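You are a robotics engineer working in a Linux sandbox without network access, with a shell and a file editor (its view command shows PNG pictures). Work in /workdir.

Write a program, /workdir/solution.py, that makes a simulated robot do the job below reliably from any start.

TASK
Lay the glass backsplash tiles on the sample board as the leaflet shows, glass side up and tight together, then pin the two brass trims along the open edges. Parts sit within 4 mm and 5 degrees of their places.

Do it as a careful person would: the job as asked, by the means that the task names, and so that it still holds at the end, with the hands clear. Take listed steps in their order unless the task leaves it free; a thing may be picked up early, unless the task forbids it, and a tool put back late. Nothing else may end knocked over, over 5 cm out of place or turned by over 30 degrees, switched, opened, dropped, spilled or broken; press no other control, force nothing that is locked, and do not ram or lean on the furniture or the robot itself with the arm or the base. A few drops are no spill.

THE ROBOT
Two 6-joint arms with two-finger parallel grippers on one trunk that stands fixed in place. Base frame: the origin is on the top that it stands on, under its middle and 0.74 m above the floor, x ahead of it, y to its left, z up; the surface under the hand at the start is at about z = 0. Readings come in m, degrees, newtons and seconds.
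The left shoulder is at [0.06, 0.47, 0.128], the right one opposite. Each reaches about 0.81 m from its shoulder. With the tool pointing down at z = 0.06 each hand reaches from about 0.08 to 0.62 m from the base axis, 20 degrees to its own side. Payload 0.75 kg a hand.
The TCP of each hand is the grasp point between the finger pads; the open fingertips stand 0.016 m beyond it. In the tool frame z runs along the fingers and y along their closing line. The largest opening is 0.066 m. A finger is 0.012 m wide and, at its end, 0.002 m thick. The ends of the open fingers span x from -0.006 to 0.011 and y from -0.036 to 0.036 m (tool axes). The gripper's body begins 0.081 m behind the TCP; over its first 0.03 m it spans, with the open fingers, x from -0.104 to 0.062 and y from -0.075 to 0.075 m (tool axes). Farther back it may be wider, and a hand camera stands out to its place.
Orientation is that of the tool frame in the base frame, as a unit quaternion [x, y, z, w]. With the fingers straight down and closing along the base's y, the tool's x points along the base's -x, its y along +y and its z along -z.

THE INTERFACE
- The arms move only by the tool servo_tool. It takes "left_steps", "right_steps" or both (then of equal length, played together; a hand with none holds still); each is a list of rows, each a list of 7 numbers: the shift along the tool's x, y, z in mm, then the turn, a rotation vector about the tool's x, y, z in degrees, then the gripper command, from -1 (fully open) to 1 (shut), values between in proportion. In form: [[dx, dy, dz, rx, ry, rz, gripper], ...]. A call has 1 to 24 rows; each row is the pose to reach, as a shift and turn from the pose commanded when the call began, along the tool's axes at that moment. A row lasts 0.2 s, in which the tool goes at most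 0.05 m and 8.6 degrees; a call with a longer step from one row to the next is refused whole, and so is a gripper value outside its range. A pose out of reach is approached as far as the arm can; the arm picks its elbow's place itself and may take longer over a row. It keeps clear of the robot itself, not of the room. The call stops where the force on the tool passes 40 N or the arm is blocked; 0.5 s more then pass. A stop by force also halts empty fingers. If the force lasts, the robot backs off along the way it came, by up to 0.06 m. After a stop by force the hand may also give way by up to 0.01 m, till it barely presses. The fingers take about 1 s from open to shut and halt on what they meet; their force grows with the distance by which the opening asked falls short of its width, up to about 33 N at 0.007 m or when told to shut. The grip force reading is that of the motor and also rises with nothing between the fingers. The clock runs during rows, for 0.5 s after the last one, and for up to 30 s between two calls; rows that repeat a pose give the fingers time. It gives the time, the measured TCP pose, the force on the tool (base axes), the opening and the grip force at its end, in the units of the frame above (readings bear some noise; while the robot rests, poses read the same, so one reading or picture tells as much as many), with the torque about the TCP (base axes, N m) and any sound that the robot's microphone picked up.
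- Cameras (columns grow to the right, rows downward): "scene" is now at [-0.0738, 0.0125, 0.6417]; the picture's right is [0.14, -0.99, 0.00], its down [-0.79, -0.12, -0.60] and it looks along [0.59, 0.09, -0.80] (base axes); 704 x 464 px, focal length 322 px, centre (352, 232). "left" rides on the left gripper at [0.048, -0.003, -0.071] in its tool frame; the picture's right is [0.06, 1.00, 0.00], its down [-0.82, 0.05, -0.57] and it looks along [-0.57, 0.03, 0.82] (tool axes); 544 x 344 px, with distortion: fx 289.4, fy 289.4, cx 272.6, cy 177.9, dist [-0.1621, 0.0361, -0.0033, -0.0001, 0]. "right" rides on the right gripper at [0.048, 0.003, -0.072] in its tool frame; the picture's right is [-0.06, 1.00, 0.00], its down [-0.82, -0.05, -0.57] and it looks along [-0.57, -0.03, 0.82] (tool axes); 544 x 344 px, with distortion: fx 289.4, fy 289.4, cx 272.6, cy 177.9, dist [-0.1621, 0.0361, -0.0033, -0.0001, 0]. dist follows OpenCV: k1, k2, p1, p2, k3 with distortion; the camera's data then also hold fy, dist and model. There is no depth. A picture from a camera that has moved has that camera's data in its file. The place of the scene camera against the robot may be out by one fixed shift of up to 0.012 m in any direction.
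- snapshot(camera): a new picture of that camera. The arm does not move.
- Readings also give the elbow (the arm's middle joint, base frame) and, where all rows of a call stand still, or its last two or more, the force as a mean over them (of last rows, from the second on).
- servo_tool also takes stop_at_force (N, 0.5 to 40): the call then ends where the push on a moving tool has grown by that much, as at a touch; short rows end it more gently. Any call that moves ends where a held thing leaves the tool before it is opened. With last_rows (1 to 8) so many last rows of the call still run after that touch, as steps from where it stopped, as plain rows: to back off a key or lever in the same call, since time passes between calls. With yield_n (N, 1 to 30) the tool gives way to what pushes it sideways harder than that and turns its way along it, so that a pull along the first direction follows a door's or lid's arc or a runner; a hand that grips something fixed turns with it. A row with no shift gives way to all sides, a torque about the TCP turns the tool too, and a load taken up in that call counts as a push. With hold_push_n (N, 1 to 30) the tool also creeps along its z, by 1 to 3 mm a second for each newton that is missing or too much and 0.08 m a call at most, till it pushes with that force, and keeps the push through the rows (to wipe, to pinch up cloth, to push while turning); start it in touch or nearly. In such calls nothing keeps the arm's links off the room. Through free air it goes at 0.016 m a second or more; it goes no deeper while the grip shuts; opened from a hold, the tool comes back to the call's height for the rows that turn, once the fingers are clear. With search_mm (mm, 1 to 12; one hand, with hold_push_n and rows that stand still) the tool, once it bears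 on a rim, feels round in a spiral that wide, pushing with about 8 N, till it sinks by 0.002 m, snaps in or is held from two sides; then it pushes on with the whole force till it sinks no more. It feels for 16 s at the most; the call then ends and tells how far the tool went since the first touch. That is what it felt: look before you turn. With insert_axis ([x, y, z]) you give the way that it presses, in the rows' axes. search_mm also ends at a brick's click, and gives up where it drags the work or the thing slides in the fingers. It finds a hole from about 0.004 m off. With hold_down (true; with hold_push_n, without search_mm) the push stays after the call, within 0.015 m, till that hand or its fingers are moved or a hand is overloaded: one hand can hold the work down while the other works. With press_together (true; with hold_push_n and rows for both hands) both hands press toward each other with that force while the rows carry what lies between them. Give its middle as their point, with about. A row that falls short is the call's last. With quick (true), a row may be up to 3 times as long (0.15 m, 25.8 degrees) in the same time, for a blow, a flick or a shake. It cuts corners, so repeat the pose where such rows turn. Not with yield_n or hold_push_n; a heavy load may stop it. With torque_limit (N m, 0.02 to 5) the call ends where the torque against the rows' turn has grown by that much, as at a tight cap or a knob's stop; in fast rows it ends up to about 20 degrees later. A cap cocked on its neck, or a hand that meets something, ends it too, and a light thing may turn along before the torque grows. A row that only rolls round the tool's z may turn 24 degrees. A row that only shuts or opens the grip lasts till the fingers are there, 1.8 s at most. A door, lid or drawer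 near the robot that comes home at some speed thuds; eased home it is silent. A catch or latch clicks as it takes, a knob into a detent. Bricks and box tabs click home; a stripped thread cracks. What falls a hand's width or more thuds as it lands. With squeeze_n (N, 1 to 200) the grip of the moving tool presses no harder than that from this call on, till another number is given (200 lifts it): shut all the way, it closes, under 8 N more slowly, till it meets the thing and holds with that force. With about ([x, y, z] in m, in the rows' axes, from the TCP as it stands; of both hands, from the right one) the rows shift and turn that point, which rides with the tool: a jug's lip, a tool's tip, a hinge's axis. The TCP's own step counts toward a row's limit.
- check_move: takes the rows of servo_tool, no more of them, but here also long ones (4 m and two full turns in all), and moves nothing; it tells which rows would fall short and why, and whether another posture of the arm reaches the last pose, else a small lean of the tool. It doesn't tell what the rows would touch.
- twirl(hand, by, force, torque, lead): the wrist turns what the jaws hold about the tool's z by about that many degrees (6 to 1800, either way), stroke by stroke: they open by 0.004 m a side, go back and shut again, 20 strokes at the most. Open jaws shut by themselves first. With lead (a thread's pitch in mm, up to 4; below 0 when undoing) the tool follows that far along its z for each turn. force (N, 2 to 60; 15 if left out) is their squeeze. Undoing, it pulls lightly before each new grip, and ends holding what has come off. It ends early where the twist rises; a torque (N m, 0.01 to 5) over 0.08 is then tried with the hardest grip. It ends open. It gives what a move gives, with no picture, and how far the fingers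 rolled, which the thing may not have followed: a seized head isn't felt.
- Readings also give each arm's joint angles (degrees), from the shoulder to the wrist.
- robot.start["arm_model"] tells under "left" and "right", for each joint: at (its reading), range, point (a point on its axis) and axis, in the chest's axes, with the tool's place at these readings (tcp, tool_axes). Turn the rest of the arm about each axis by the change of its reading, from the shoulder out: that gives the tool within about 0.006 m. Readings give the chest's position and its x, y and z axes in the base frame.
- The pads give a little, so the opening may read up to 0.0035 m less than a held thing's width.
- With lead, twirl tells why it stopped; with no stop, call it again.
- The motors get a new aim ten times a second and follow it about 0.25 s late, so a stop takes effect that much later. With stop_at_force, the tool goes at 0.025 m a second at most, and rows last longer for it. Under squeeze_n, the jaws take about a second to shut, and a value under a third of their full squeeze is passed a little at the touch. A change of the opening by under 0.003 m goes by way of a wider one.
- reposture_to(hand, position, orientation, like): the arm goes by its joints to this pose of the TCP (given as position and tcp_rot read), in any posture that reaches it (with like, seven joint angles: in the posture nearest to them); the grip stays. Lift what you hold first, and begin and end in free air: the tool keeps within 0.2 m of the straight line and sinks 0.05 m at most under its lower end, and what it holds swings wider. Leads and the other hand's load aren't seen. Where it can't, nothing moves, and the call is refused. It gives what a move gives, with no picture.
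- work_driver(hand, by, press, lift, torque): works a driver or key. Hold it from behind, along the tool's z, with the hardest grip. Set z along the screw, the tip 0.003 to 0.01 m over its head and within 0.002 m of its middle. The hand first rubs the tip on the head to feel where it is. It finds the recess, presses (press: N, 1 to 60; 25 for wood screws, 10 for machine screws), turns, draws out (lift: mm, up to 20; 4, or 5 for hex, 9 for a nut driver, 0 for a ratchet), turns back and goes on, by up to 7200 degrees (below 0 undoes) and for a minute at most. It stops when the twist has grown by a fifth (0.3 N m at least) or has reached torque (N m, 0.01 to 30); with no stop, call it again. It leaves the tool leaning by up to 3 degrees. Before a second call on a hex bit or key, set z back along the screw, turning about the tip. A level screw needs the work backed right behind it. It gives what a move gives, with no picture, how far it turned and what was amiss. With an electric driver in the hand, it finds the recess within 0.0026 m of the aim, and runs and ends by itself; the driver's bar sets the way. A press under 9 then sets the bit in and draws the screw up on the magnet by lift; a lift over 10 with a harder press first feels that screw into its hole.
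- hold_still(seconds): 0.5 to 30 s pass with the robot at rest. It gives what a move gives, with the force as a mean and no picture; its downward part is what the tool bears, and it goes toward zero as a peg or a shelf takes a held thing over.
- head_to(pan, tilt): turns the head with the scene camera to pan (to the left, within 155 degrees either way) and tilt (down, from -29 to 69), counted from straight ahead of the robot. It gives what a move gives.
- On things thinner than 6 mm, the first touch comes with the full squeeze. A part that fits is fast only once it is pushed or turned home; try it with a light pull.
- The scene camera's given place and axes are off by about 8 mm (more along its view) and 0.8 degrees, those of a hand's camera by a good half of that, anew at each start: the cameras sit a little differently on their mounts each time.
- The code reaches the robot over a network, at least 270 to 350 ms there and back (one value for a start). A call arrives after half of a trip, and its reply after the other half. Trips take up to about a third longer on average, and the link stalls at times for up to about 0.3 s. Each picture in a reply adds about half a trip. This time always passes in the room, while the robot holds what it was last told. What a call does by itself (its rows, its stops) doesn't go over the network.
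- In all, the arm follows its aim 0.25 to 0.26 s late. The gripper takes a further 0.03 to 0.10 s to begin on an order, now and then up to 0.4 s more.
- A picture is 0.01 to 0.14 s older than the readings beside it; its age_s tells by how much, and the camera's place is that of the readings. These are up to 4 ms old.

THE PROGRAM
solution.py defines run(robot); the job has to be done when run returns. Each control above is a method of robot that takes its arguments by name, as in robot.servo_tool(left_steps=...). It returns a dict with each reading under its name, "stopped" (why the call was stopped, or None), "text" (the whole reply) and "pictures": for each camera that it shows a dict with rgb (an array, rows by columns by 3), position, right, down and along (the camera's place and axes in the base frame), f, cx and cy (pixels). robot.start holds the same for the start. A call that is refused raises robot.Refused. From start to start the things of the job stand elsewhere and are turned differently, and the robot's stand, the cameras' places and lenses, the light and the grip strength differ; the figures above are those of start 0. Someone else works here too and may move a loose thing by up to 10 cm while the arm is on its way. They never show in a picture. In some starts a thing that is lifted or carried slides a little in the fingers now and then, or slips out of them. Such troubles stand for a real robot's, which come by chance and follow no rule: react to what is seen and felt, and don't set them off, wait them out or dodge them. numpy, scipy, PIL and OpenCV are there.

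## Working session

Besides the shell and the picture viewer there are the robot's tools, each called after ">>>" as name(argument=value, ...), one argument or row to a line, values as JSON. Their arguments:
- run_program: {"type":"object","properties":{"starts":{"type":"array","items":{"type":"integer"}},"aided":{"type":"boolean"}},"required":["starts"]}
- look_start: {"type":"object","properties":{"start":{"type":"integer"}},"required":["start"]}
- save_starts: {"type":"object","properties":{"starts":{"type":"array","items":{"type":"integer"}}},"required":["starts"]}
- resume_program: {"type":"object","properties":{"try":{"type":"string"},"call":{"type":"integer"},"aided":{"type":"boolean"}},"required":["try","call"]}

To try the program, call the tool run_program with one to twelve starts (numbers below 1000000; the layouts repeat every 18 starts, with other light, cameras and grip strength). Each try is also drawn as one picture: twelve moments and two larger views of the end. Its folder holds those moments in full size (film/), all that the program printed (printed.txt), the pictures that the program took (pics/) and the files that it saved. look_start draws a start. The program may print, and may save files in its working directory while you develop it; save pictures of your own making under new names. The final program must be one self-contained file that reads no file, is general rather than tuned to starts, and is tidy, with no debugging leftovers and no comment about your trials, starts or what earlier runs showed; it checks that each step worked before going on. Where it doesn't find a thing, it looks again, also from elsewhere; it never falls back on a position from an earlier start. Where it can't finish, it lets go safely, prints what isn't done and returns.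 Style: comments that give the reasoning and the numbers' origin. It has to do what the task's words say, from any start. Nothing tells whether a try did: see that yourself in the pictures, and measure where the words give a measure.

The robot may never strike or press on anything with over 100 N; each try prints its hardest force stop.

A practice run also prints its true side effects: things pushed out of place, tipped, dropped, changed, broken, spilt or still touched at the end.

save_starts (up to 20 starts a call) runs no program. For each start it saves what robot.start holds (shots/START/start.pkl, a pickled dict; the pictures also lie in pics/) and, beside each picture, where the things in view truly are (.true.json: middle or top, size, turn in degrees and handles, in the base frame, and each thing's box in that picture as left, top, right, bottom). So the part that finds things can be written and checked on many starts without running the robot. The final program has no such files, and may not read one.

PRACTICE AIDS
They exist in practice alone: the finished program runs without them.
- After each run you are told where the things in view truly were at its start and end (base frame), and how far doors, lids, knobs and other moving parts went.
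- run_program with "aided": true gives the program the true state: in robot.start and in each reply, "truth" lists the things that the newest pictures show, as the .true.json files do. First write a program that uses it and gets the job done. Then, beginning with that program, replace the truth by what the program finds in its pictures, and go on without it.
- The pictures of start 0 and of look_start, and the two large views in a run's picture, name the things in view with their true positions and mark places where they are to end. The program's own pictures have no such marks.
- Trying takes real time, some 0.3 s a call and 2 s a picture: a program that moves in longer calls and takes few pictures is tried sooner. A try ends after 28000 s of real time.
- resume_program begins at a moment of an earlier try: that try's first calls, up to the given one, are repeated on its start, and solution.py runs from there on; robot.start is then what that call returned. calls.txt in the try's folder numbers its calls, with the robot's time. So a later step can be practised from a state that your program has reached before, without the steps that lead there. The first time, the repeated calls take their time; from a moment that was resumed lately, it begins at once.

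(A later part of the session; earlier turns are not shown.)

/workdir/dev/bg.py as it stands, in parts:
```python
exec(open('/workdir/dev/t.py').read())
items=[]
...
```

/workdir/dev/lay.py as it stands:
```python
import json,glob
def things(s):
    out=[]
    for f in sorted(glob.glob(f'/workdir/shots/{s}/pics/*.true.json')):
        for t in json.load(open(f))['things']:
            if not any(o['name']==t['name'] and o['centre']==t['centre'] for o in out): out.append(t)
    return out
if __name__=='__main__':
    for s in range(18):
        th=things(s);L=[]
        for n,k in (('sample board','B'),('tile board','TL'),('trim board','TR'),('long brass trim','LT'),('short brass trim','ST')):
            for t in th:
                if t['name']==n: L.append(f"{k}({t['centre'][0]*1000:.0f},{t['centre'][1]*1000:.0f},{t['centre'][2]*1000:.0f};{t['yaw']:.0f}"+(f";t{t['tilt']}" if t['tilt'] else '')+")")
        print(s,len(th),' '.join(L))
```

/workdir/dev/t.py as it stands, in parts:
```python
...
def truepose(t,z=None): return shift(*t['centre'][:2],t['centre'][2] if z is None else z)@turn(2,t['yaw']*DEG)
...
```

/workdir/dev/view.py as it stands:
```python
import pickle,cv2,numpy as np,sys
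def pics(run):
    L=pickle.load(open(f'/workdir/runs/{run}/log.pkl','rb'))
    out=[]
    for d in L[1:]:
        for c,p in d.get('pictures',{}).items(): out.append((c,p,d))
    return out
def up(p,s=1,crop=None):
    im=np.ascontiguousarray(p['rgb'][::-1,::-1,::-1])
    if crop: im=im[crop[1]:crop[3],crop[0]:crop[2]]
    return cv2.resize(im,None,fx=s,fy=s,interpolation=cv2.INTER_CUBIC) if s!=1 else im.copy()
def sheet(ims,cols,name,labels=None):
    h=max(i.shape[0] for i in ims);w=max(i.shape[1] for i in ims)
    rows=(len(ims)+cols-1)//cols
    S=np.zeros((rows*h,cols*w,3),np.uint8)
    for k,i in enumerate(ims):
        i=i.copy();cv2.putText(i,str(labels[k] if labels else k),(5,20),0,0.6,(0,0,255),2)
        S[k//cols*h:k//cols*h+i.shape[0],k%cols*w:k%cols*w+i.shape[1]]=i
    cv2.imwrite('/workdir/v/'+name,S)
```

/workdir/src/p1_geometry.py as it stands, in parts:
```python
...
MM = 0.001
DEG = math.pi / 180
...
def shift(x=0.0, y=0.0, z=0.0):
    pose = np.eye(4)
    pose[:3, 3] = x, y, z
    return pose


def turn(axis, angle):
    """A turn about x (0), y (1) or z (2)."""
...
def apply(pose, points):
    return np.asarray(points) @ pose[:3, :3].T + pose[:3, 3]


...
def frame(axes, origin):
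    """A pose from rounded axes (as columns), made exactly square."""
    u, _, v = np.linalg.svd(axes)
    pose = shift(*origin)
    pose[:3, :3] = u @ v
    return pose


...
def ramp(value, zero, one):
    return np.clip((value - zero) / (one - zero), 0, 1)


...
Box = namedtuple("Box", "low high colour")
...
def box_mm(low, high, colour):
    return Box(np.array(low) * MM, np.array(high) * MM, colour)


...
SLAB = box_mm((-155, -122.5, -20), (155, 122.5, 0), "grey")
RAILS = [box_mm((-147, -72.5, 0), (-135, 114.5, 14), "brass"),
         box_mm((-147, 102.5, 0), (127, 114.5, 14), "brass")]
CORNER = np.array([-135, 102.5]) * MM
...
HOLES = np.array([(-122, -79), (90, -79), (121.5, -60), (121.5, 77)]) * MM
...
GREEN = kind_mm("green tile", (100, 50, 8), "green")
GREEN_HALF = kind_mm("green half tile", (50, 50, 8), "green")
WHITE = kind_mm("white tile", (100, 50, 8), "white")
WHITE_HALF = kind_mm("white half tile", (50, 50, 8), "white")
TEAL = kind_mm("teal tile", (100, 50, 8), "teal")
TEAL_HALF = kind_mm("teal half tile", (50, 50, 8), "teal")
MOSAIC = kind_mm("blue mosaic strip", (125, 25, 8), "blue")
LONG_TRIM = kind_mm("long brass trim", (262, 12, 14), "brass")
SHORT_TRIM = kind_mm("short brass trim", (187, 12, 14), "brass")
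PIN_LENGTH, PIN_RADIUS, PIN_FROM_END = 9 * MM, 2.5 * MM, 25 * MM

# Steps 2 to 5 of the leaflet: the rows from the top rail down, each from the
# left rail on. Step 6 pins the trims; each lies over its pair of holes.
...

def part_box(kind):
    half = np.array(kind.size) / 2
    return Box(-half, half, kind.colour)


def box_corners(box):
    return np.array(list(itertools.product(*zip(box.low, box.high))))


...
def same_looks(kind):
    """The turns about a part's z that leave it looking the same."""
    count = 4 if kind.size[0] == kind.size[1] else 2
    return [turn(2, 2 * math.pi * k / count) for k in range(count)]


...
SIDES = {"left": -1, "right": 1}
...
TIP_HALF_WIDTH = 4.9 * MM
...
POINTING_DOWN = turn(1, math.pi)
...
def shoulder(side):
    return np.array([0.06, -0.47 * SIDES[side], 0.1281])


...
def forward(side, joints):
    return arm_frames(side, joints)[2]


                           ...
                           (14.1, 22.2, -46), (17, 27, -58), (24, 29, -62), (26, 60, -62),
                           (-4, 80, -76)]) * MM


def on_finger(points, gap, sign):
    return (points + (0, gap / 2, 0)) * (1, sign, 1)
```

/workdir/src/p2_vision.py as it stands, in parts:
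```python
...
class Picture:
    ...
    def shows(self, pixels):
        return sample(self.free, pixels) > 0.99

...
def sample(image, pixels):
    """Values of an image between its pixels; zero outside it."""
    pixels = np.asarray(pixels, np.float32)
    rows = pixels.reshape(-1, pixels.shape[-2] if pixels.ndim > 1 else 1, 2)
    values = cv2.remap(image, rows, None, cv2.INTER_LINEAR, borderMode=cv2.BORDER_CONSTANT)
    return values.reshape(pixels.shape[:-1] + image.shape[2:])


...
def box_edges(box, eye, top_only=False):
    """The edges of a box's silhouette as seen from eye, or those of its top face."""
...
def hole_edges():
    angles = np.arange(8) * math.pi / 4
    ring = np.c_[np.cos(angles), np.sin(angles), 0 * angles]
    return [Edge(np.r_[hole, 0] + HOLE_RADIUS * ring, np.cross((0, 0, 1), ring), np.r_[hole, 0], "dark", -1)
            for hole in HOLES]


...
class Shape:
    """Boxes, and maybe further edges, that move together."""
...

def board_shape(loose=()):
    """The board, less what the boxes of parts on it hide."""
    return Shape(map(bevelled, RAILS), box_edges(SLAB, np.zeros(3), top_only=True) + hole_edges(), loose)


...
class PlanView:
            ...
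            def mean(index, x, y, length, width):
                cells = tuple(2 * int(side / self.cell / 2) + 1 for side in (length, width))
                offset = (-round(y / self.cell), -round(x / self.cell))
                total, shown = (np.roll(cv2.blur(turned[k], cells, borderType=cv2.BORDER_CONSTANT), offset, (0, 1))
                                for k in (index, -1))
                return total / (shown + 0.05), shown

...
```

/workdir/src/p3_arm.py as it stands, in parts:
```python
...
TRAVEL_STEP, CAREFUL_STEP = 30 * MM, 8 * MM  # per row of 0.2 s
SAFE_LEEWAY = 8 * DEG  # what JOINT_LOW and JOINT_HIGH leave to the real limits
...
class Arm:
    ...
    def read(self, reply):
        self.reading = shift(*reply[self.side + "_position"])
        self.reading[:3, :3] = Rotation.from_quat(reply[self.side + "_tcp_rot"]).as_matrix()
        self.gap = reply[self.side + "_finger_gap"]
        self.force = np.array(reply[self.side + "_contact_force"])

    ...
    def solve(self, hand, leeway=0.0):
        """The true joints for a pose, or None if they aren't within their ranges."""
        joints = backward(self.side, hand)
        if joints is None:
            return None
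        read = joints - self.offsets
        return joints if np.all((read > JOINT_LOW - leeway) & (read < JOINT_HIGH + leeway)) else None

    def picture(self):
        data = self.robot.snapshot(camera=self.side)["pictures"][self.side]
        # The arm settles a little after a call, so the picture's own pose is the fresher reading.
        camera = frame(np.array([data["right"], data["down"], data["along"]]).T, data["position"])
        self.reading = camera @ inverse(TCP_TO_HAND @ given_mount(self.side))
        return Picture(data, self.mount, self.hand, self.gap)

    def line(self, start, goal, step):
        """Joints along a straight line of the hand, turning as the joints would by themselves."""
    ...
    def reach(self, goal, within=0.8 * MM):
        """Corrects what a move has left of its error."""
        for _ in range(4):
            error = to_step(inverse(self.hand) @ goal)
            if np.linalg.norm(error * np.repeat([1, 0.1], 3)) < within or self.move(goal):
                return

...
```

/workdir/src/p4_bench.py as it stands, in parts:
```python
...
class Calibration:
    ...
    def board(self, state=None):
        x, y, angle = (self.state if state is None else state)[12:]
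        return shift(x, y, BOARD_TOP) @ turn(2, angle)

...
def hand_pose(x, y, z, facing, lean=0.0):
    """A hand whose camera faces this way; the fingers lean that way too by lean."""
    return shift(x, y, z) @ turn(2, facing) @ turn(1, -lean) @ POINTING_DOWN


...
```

View /workdir/v/a.png

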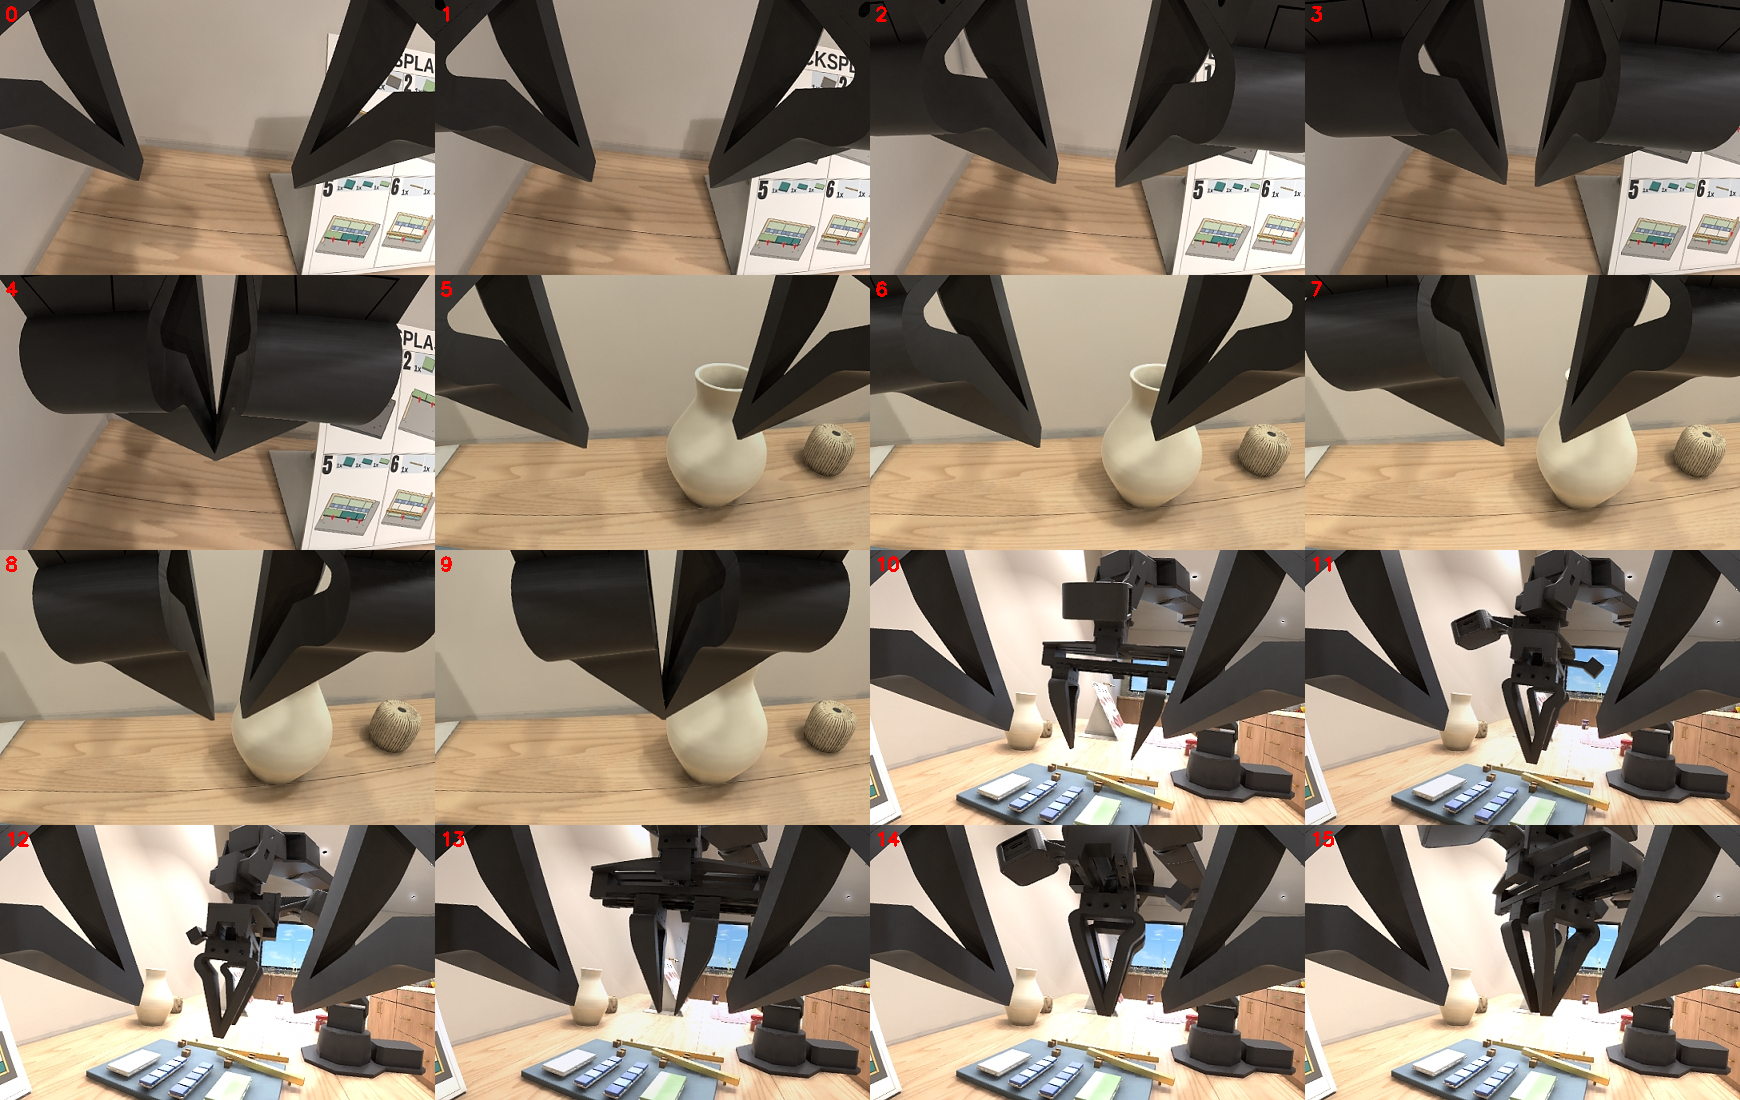

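```bash
cd /workdir && python3 - <<'E'
import re
p='src/p1_geometry.py';s=open(p).read()
old=s[s.index("# Steps 2 to 5 of the leaflet"):s.index("def part_box")]
new='''TILE_KINDS = [GREEN, GREEN_HALF, WHITE, WHITE_HALF, TEAL, TEAL_HALF, MOSAIC]
TRIM_KINDS = [SHORT_TRIM, LONG_TRIM]

# A kind of part and the pose on the board where one belongs.
Slot = namedtuple("Slot", "kind place")


def tile_rows(*rows):
    """Slots for rows of tiles from the top rail down, each from the left rail on."""
    slots, top = [], CORNER[1]
    for row in rows:
        ends = CORNER[0] + np.cumsum([kind.size[0] for kind in row])
        slots.append([Slot(kind, shift(end - kind.size[0] / 2, top - kind.size[1] / 2, kind.size[2] / 2))
                      for kind, end in zip(row, ends)])
        top -= row[0].size[1]
    return slots


def trim_slot(kind, holes):
    x, y = holes[1] - holes[0]
    return Slot(kind, shift(*holes.mean(0), kind.size[2] / 2) @ turn(2, math.atan2(y, x)))


# Steps 2 to 5 of the leaflet lay one row each.
ROWS = tile_rows((GREEN, GREEN, GREEN_HALF), (MOSAIC, MOSAIC),
                 (WHITE_HALF, WHITE, WHITE), (GREEN, TEAL, TEAL_HALF))
# Step 6 pins both trims, in no given order. The short one goes first, for
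# then each trim has a stop just beyond its +x end: the top rail, the short trim.
TRIMS = [trim_slot(SHORT_TRIM, HOLES[2:]), trim_slot(LONG_TRIM, HOLES[:2])]


'''
s=s.replace(old,new)
s=s.replace('''def box_corners(box):''','''def slot_box(slot):
    corners = apply(slot.place, box_corners(part_box(slot.kind)))
    return Box(corners.min(0), corners.max(0), slot.kind.colour)


def pin_feet(kind):
    x = kind.size[0] / 2 - PIN_FROM_END
    return np.array([(sign * x, 0, -kind.size[2] / 2 - PIN_LENGTH) for sign in (-1, 1)])


def box_corners(box):''')
s=s.replace('''def on_finger(points''','''# The gripper's body as the task gives it, with the wrist behind it.
HAND_BODY = box_mm((-108, -75, -150), (66, 75, -72), None)


def on_finger(points''').replace('''(-4, 80, -76)]) * MM


# The gripper''','''(-4, 80, -76)]) * MM
# The gripper''')
open(p,'w').write(s)
E
cat > src/p5_plan.py <<'E'
# ---------------------------------------------------------------------------
# Choosing arm, grip and way
# ---------------------------------------------------------------------------

HOVER = 42 * MM
LOWEST_HOVER = 68 * MM  # a carried trim's pins then clear a trim on its cradles by 14 mm
# Leaning the hand lengthens the reach. Beyond these its cameras come near the parts.
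LEANS = np.array([0, 8, -8, 16, -16, 23, -23, 30]) * DEG
# The fingertips go this far under a part's top: nearly to a tile's underside,
# and on a trim so that its pins are well in before a finger meets the tiles.
TILE_GRIP, TRIM_GRIP = 6.3 * MM, 8.5 * MM

Grip = namedtuple("Grip", "side lean along")


def above(hand):
    return shift(z=max(HOVER, LOWEST_HOVER - hand[2, 3])) @ hand


def grip_pose(kind, lean, along=0.0):
    """The hand in a part's frame: it grips across the width and faces along x."""
    depth = TRIM_GRIP if kind in TRIM_KINDS else TILE_GRIP
    height = kind.size[2] / 2 - depth + TIP_HALF_WIDTH * abs(math.sin(lean))
    return shift(along, 0, height) @ turn(1, -lean) @ POINTING_DOWN


def outline_points(length, width, spacing=12 * MM):
    """A grid of points over a rectangle in the plane z = 0."""
    x, y = (np.linspace(-side / 2, side / 2, math.ceil(side / spacing) + 1) for side in (length, width))
    return np.array([(a, b, 0) for a in x for b in y])


class Room:
    """What stands up from the table and has to be kept clear of."""

    # The camera mast and the arms' feet: x, y, radius, height.
    POSTS = [(0, 0, 0.06, 0.7), (0.06, 0.47, 0.11, 0.16), (0.06, -0.47, 0.11, 0.16)]
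    HAND = np.r_[box_corners(HAND_BODY), [(0, -0.036, 0), (0, 0.036, 0)]]

    def __init__(self):
        self.leaflet = np.array([0.4, 0.05])

    def put_leaflet_behind(self, board):
        """The leaflet's stand begins 45 mm or more beyond the board, and about in line with it."""
        self.leaflet = np.array([apply(board, box_corners(SLAB))[:, 0].max() + 0.04, board[1, 3]])

    def intrusion(self, points):
        """How deep the worst of some points reaches into anything."""
        x, y, z = points.T
        # The stand is 0.42 m wide and 0.27 m high, and its face leans back by 30 degrees.
        depths = [np.minimum.reduce([x - self.leaflet[0] - 0.6 * z, 0.26 - np.abs(y - self.leaflet[1]), 0.29 - z])]
        depths += [np.minimum(radius - np.hypot(x - a, y - b), height - z) for a, b, radius, height in self.POSTS]
        # Ornaments stand in the far right corner, and a wall runs along the left.
        depths += [np.minimum.reduce([x - 0.5, -0.42 - y, 0.22 - z]), y - 0.72]
        return max(0.0, np.max(depths))

    def strain(self, arm, *hands):
        """A cost for working at poses: infinite out of reach, about 1 for a mild drawback."""
        joints = [arm.solve(hand) for hand in hands]
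        if any(angles is None for angles in joints):
            return math.inf
        # A straight elbow makes the hand unsteady, a twisted wrist means long turns.
        stretch = ramp(min(angles[2] for angles in joints), 70 * DEG, 32 * DEG)
        return 3 * stretch ** 2 + 0.4 * (joints[0][5] / math.pi) ** 2 + self.intrusion(apply(hands[0], self.HAND)) / (8 * MM)

    def route(self, arm, goal, carried):
        """Poses on the way to a goal, the goal last. carried are points that ride with the hand."""
        start, end = arm.hand, arm.solve(goal, SAFE_LEEWAY / 2)
        if end is None:
            return [goal]
        points = np.r_[self.HAND, carried]

        def via(x, y, share):
            pose = forward(arm.side, arm.joints + share * (end - arm.joints))
            pose[:3, 3] = x, y, start[2, 3] + share * (goal[2, 3] - start[2, 3])
            return pose

        def cost(poses):
            joints, worst = arm.joints, 0.0
            for pose in poses:
                if arm.solve(pose, SAFE_LEEWAY / 2) is None:
                    return math.inf
                for joints in arm.line(joints, pose, TRAVEL_STEP):
                    worst = max(worst, self.intrusion(apply(forward(arm.side, joints), points)))
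            return worst + len(poses) * MM

        (x0, y0), (x1, y1) = start[:2, 3], goal[:2, 3]
        inner = np.clip(min(x0, x1), 0.24, 0.34)
        return min([[goal], [via(x0, y1, 0.7), goal], [via(x1, y0, 0.3), goal],
                    [via(inner, y0, 0.2), via(inner, y1, 0.8), goal]], key=cost)


def grips(room, arms, kind, pose, crosswise=True):
    """For each grip that can be had on a part, its cost and the part's pose turned to suit it."""
    found = {}
    # Off its middle a trim tends to turn in the fingers, so that is a last resort.
    offsets = (0.0, -25 * MM) if kind in TRIM_KINDS else (0.0,)
    turns = same_looks(kind) if crosswise else same_looks(GREEN)
    for arm, lean, along in itertools.product(arms, LEANS, offsets):
        if np.linalg.norm(pose[:3, 3] - shoulder(arm.side)) > 0.74:
            continue
        local = grip_pose(kind, lean, along)
        cost, index = min((room.strain(arm, pose @ turned @ local, above(pose @ turned @ local)), index)
                          for index, turned in enumerate(turns))
        if cost < math.inf:
            found[Grip(arm.side, lean, along)] = cost + (lean / (35 * DEG)) ** 2 - along / (15 * MM), pose @ turns[index]
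    return found


def cheapest(first, second):
    """The cost and the grip that suit two sets of grips best; the grip is None if they share none."""
    return min([(first[grip][0] + second[grip][0], grip) for grip in first if grip in second] or [(math.inf, None)])


def resting_places(kind, laid):
    """Flat places on the board to set a part down for the other hand, as (cost, pose)."""
    boxes = [SLAB] + RAILS + [slot_box(slot) for slot in laid]
    low, high = (np.array([getattr(box, end) for box in boxes]) for end in ("low", "high"))

    def heights(points):
        inside = np.all((points[:, None, :2] >= low[:, :2]) & (points[:, None, :2] <= high[:, :2]), 2)
        return np.where(inside, high[:, 2], -1).max(1)

    length, width, thickness = kind.size
    feet, lift = outline_points(0.8 * length, 0.8 * width), thickness / 2
    if kind in TRIM_KINDS:
        feet, lift = (pin_feet(kind)[:, None] + outline_points(14 * MM, 14 * MM)).reshape(-1, 3), lift + PIN_LENGTH
    # The part with a margin for a miss, and the room that open fingers need.
    needed = np.r_[outline_points(length + 16 * MM, width + 16 * MM), outline_points(24 * MM, width + 40 * MM)]
    for x, y, angle in itertools.product(np.arange(-140, 141, 20) * MM, np.arange(-105, 106, 15) * MM, np.arange(0, 180, 30) * DEG):
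        pose = shift(x, y) @ turn(2, angle)
        under = heights(apply(pose, feet))
        on_holes = np.linalg.norm(apply(pose, feet)[:, None, :2] - HOLES, axis=2).min() < 8 * MM and kind in TRIM_KINDS
        if -1 < under.min() == under.max() >= heights(apply(pose, needed)).max() and not on_holes:
            # Fingers may disturb laid tiles, so the bare board is better.
            yield (2.0 if under[0] > 0 else 0.0), shift(z=under[0] + lift) @ pose


# The shut fingers' edges from their tips up, in the hand's frame.
SHUT_FINGERS = np.concatenate([np.linspace(tip, upper, 24) * (1, sign, 1) for sign in (1, -1) for tip, upper in (
    ((4.9, 1.8, 0), (14.1, 22.2, -46)), ((-4.9, 1.8, 0), (-21.5, 8, -46)))]) * MM
PUSH_HEIGHT, PUSH_RUN_UP = 1.2 * MM, 11 * MM


def pushing_poses(direction):
    """Ways for shut fingers to touch a tile's edge at the origin from behind a direction, as (cost, hand)."""
    for quarter, lean in itertools.product(range(4), LEANS):
        hand = hand_pose(0, 0, 0, quarter * math.pi / 2, lean)
        points = apply(hand, SHUT_FINGERS)
        points[:, 2] += (raised := PUSH_HEIGHT - points[:, 2].min())
        ahead = (points[points[:, 2] < 8 * MM] @ direction).max()
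        # Fingers that hang over the tile press it down more than they push it.
        overhang = (points[points[:, 2] < 20 * MM] @ direction).max() - ahead
        yield (lean / (35 * DEG)) ** 2 + ramp(overhang, 5 * MM, 10 * MM) * 2, shift(*(-ahead * direction + (0, 0, raised))) @ hand


E
cat > dev/tplan.py <<'E'
exec(open('/workdir/dev/t.py').read())
from lay import things
class A(Arm):
    def __init__(s,side): s.side=side;s.offsets=np.zeros(6)
arms=[A(s) for s in SIDES]
for s in range(18):
    th=things(s);b=[t for t in th if t['name']=='sample board'][0];room=Room();t0=time.process_time()
    B=shift(*b['centre'][:2],0.02)@turn(2,b['yaw']*DEG);room.put_leaflet_behind(B);laid=[];line=[]
    for slot in sum(ROWS,[])+TRIMS:
        k=slot.kind;goal=grips(room,arms,k,B@slot.place,False);best=[]
        for t in th:
            if t['name']!=k.name: continue
            src=grips(room,arms,k,truepose(t));c,g=cheapest(src,goal);lab=g and '%s%d%s'%(g.side[0],g.lean/DEG,'o' if g.along else '')
            if c>6:
                for e,P in resting_places(k,laid):
                    mid=grips(room,arms,k,B@P);c1,g1=cheapest(src,mid);c2,g2=cheapest(mid,goal)
                    if 4+e+c1+c2<c: c=4+e+c1+c2;lab='%s%d>%s>%s%d'%(g1.side[0],g1.lean/DEG,'T' if e else 'B',g2.side[0],g2.lean/DEG)
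            best.append((c,str(lab),id(t)))
        laid.append(slot)
        if not best: line.append('?');continue
        c,lab,i=min(best);th=[t for t in th if id(t)!=i];line.append('%s(%.0f)'%(lab,c))
    ps=[]
    for slot in sum(ROWS,[]):
        for d in ((0,1,0),(-1,0,0)):
            d=np.array(d,float)
            if d[0] and slot not in [r[-1] for r in ROWS if r[-1] is slot]: continue
            c=slot.place[:3,3]-d*np.array(slot.kind.size)/2;c[2]=0
            ps.append(min(e+room.strain(a,B@shift(*c)@H,above(B@shift(*(c-d*.025))@H)) for a in arms for e,H in pushing_poses(d)))
    print(s,' '.join(line),'push max %.1f'%max(ps),'%.0fs'%(time.process_time()-t0))
E
sed -i 's/if d\[0\] and slot not in .*: continue/if d[0] and not any(r[-1] is slot for r in ROWS): continue/' dev/tplan.py
export OMP_NUM_THREADS=1; python3 dev/tplan.py
```

```text
0 l0(0) l8(1) l16(1) r8>B>l0(4) r29(4) l0(0) l0(0) r-23(2) l29(3) l0(0) l8(0) r-16(1) r-23(2) push max 1.4 6s
1 l0(0) l0(0) l8(0) ? ? l0(0) l0(0) ? ? ? l0(0) r8(0) r-23(2) push max 0.2 1s
2 l8(1) r-23(2) l0>B>r16(5) r29(4) r16(1) l0(0) l8(0) r8(0) l0(0) l8(0) l23(1) ? r8(0) push max 0.7 10s
3 l-16(1) r8(0) l0(0) r29(2) r8(0) l0(0) l0(0) r16(1) l0(0) l0(0) l0(0) r8(0) None(inf) push max 0.1 1s
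4 l0(0) l8(0) l23(1) r29(3) ? l0(0) l0(0) r8(0) r29(2) l0(0) l8(0) r-16(0) r23(1) push max 0.1 0s
5 l0(0) l8(0) l23(1) r0>B>l0(4) r-23(2) l0(0) l0(0) r16(1) r8>B>l0(4) l0(0) l8(0) r8(0) r23(1) push max 0.5 15s
6 l0(0) l0(0) l8(0) r8>B>l0(4) r8>B>l8(4) l0(0) l0(0) r0>B>l16(5) r-8(1) l-8(1) l-23(2) r0>B>l-23(6) r16(1) push max 5.1 18s
7 l0(0) r0>B>l0(4) l0(0) r-23(2) r0>B>l0(4) l0(0) l0(0) r29(4) ? l0(0) l-16(2) r0>B>l8(5) r8(0) push max 0.6 11s
8 l16(1) r8(0) l0>B>r0(4) r16(1) ? ? r0(0) l29(3) l0(0) l-16(1) l29(3) r0(0) r0(0) push max 0.2 9s
9 r8(0) l-23(2) l-16(1) r-8(1) r0(0) l29(2) l-16(1) r0(0) l16(1) l-8(0) l0(0) r0(0) None(inf) push max 0.9 10s
10 l8(0) r0>B>l23(6) l0>B>r29(6) r8>B>l8(4) r-23(2) l0(0) r29(4) ? ? ? l23(1) r8(0) r23(1) push max 0.7 17s
11 l0(0) r-23(2) l23(1) r0>B>l0(4) r16(1) l0(0) l0(0) r8(0) ? l-8(0) l8(0) r0(0) r16(0) push max 0.2 7s
12 l0(0) l0(0) l0(0) r0>B>l0(4) r0>B>l0(4) l0(0) l0(0) r0>B>l0(4) ? ? l8(0) r0>B>l0(4) r8(1) push max 0.5 12s
13 l8(0) l0(0) l0(0) r0(0) r23(1) l16(1) l0(0) r-23(2) ? ? l0(0) r16>B>l16(5) r16(1) push max 0.2 2s
14 r16(1) l0(0) l-8(1) r-16(1) r0(0) l0(0) l0(0) r8(0) l0(0) l0(0) l-23(4) r0(0) None(inf) push max 0.1 1s
15 l0(0) l0(0) l0(0) r16(1) r23>B>l8(6) l16(0) l0(0) r16>T>l0(7) r-23(1) l0(0) l-23(2) r23>T>l0(7) None(inf) push max 1.2 4s
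16 l0(0) l0(0) l8(0) r8>B>l0(4) r8>B>l0(4) l0(0) l0(0) r29(2) l29(2) l-23(3) l0(0) r-23(2) l0(0) push max 0.9 7s
17 l0(0) l0(0) l0(0) r0>B>l0(4) r0>B>l0(4) l0(0) l0(0) r0>B>l8(4) r0(0) l8(0) l16(1) r-23(2) r0(0) push max 1.2 14s
```

```bash
cd /workdir && python3 - <<'E'
p='src/p5_plan.py';s=open(p).read()
old=s[s.index("def resting_places"):s.index("# The shut fingers' edges")]
new='''def resting_places(kind, laid):
    """Flat places on the board to set a part down for the other hand, as (cost, pose)."""
    boxes = [SLAB] + RAILS + [slot_box(slot) for slot in laid]
    low, high = (np.array([getattr(box, end) for box in boxes]) for end in ("low", "high"))

    def heights(points, grown):
        inside = np.all((points[:, None, :2] >= low[:, :2] - grown) & (points[:, None, :2] <= high[:, :2] + grown), 2)
        return np.where(inside, high[:, 2], -1).max(1)

    length, width, thickness = kind.size
    # A trim stands on its pins, which have to miss all joints and holes.
    feet, legs, margin = outline_points(0.8 * length, 0.8 * width), 0.0, 0.1 * MM
    if kind in TRIM_KINDS:
        feet, legs, margin = pin_feet(kind), PIN_LENGTH, 7 * MM
    # The part itself, and the room that the open fingers need.
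    needed = np.r_[outline_points(length, width), outline_points(12 * MM, width + 26 * MM)]
    for x, y, angle in itertools.product(np.arange(-140, 141, 20) * MM, np.arange(-105, 106, 15) * MM, np.arange(0, 180, 30) * DEG):
        pose = shift(x, y) @ turn(2, angle)
        points = apply(pose, feet)
        under = np.r_[heights(points, margin), heights(points, -margin if legs else margin)]
        if under.min() < max(under.max(), 0) or np.linalg.norm(points[:, None, :2] - HOLES, axis=2).min() < 1.5 * margin:
            continue
        if heights(apply(pose, needed), 8 * MM).max() <= under[0] + 0.75 * legs:
            # Fingers may disturb laid tiles, so the bare board is better.
            yield (2.0 if under[0] > 0 else 0.0), shift(z=under[0] + legs + thickness / 2) @ pose


'''
s=s.replace(old,new);open(p,'w').write(s)

p='src/p2_vision.py';s=open(p).read()
old=s[s.index("def board_shape"):s.index("# ---------------------------------------------------------------------------\n# Searching a picture")]
new='''def glass(box):
    """A tile's glass stands 1 mm back from the rim of a backing 3 mm thick."""
    return Box(box.low + np.array([1, 1, 3]) * MM, box.high - np.array([1, 1, 0]) * MM, box.colour)


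def part_shape(kind):
    return Shape([(bevelled if kind in TRIM_KINDS else glass)(part_box(kind))])


def board_shape(laid=(), with_tiles=True):
    """The board with what is laid on it. Without their own edges, tiles still hide others."""
    tiles = [slot_box(slot) for slot in laid if slot.kind in TILE_KINDS]
    bars = RAILS + [slot_box(slot) for slot in laid if slot.kind in TRIM_KINDS]
    tops = [SLAB] + [glass(box) for box in tiles if with_tiles]
    edges = [edge for box in tops for edge in box_edges(box, np.zeros(3), top_only=True)]
    return Shape(map(bevelled, bars), edges + hole_edges(), [Box(box.low, box.high - (0, 0, MM), None) for box in tiles])


Looks = namedtuple("Looks", "shades whole")


def looks(picture, kind, pose):
    """How much a part's top has of each colour, and whether both its ends are seen to end."""
    length, width, thickness = kind.size

    def shade(colour, points):
        pixels = picture.pixels(apply(pose, points + (0, 0, thickness / 2)))
        shown = picture.shows(pixels)
        return sample(picture.colours[colour], pixels[shown]).mean() if shown.mean() > 0.3 else math.nan

    top = outline_points(length - 8 * MM, width - 8 * MM, 4 * MM)
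    shades = {other.colour: np.nan_to_num(shade(other.colour, top))
              for other in TILE_KINDS + TRIM_KINDS if other.size == kind.size}
    if "white" in shades:
        # Any glass may glare, so glare says little.
        shades["white"] -= 0.75 * np.nan_to_num(shade("glare", top))
    beyond = outline_points(6 * MM, width - 8 * MM, 3 * MM)
    ends = [shade(kind.colour, beyond + (sign * (length / 2 + 16 * MM), 0, -thickness / 2)) for sign in (1, -1)]
    return Looks(shades, all(end < 0.6 for end in ends))


'''
s=s.replace(old,new);open(p,'w').write(s)

p='src/p5_plan.py';s=open(p).read()
old=s[s.index("def outline_points"):s.index("class Room")]
s=s.replace(old,'');open(p,'w').write(s)
p='src/p1_geometry.py';s=open(p).read()
s=s.replace("def box_corners(box):",old+"def box_corners(box):");open(p,'w').write(s)
E
export OMP_NUM_THREADS=1; python3 dev/tplan.py | awk '{print $1,$13,$14,$NF}' | tr '\n' ';'
```

```text
0 r-16(1) r-23(2) 5s;1 r8(0) r-23(2) 0s;2 ? r8(0) 8s;3 r8(0) r16>T>l-8(7) 1s;4 r-16(0) r23(1) 0s;5 r8(0) r23(1) 10s;6 r0>B>l-23(6) r16(1) 12s;7 r0>B>l8(5) r8(0) 9s;8 r0(0) r0(0) 7s;9 r0(0) r0>T>l16(7) 7s;10 r8(0) r23(1) 14s;11 r0(0) r16(0) 8s;12 r0>B>l0(4) r8(1) 8s;13 r16>B>l16(5) r16(1) 2s;14 r0(0) r8>T>l0(6) 1s;15 r16>T>l0(7) r23>T>l8(7) 4s;16 r-23(2) l0(0) 6s;17 r-23(2) r0(0) 13s;
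```

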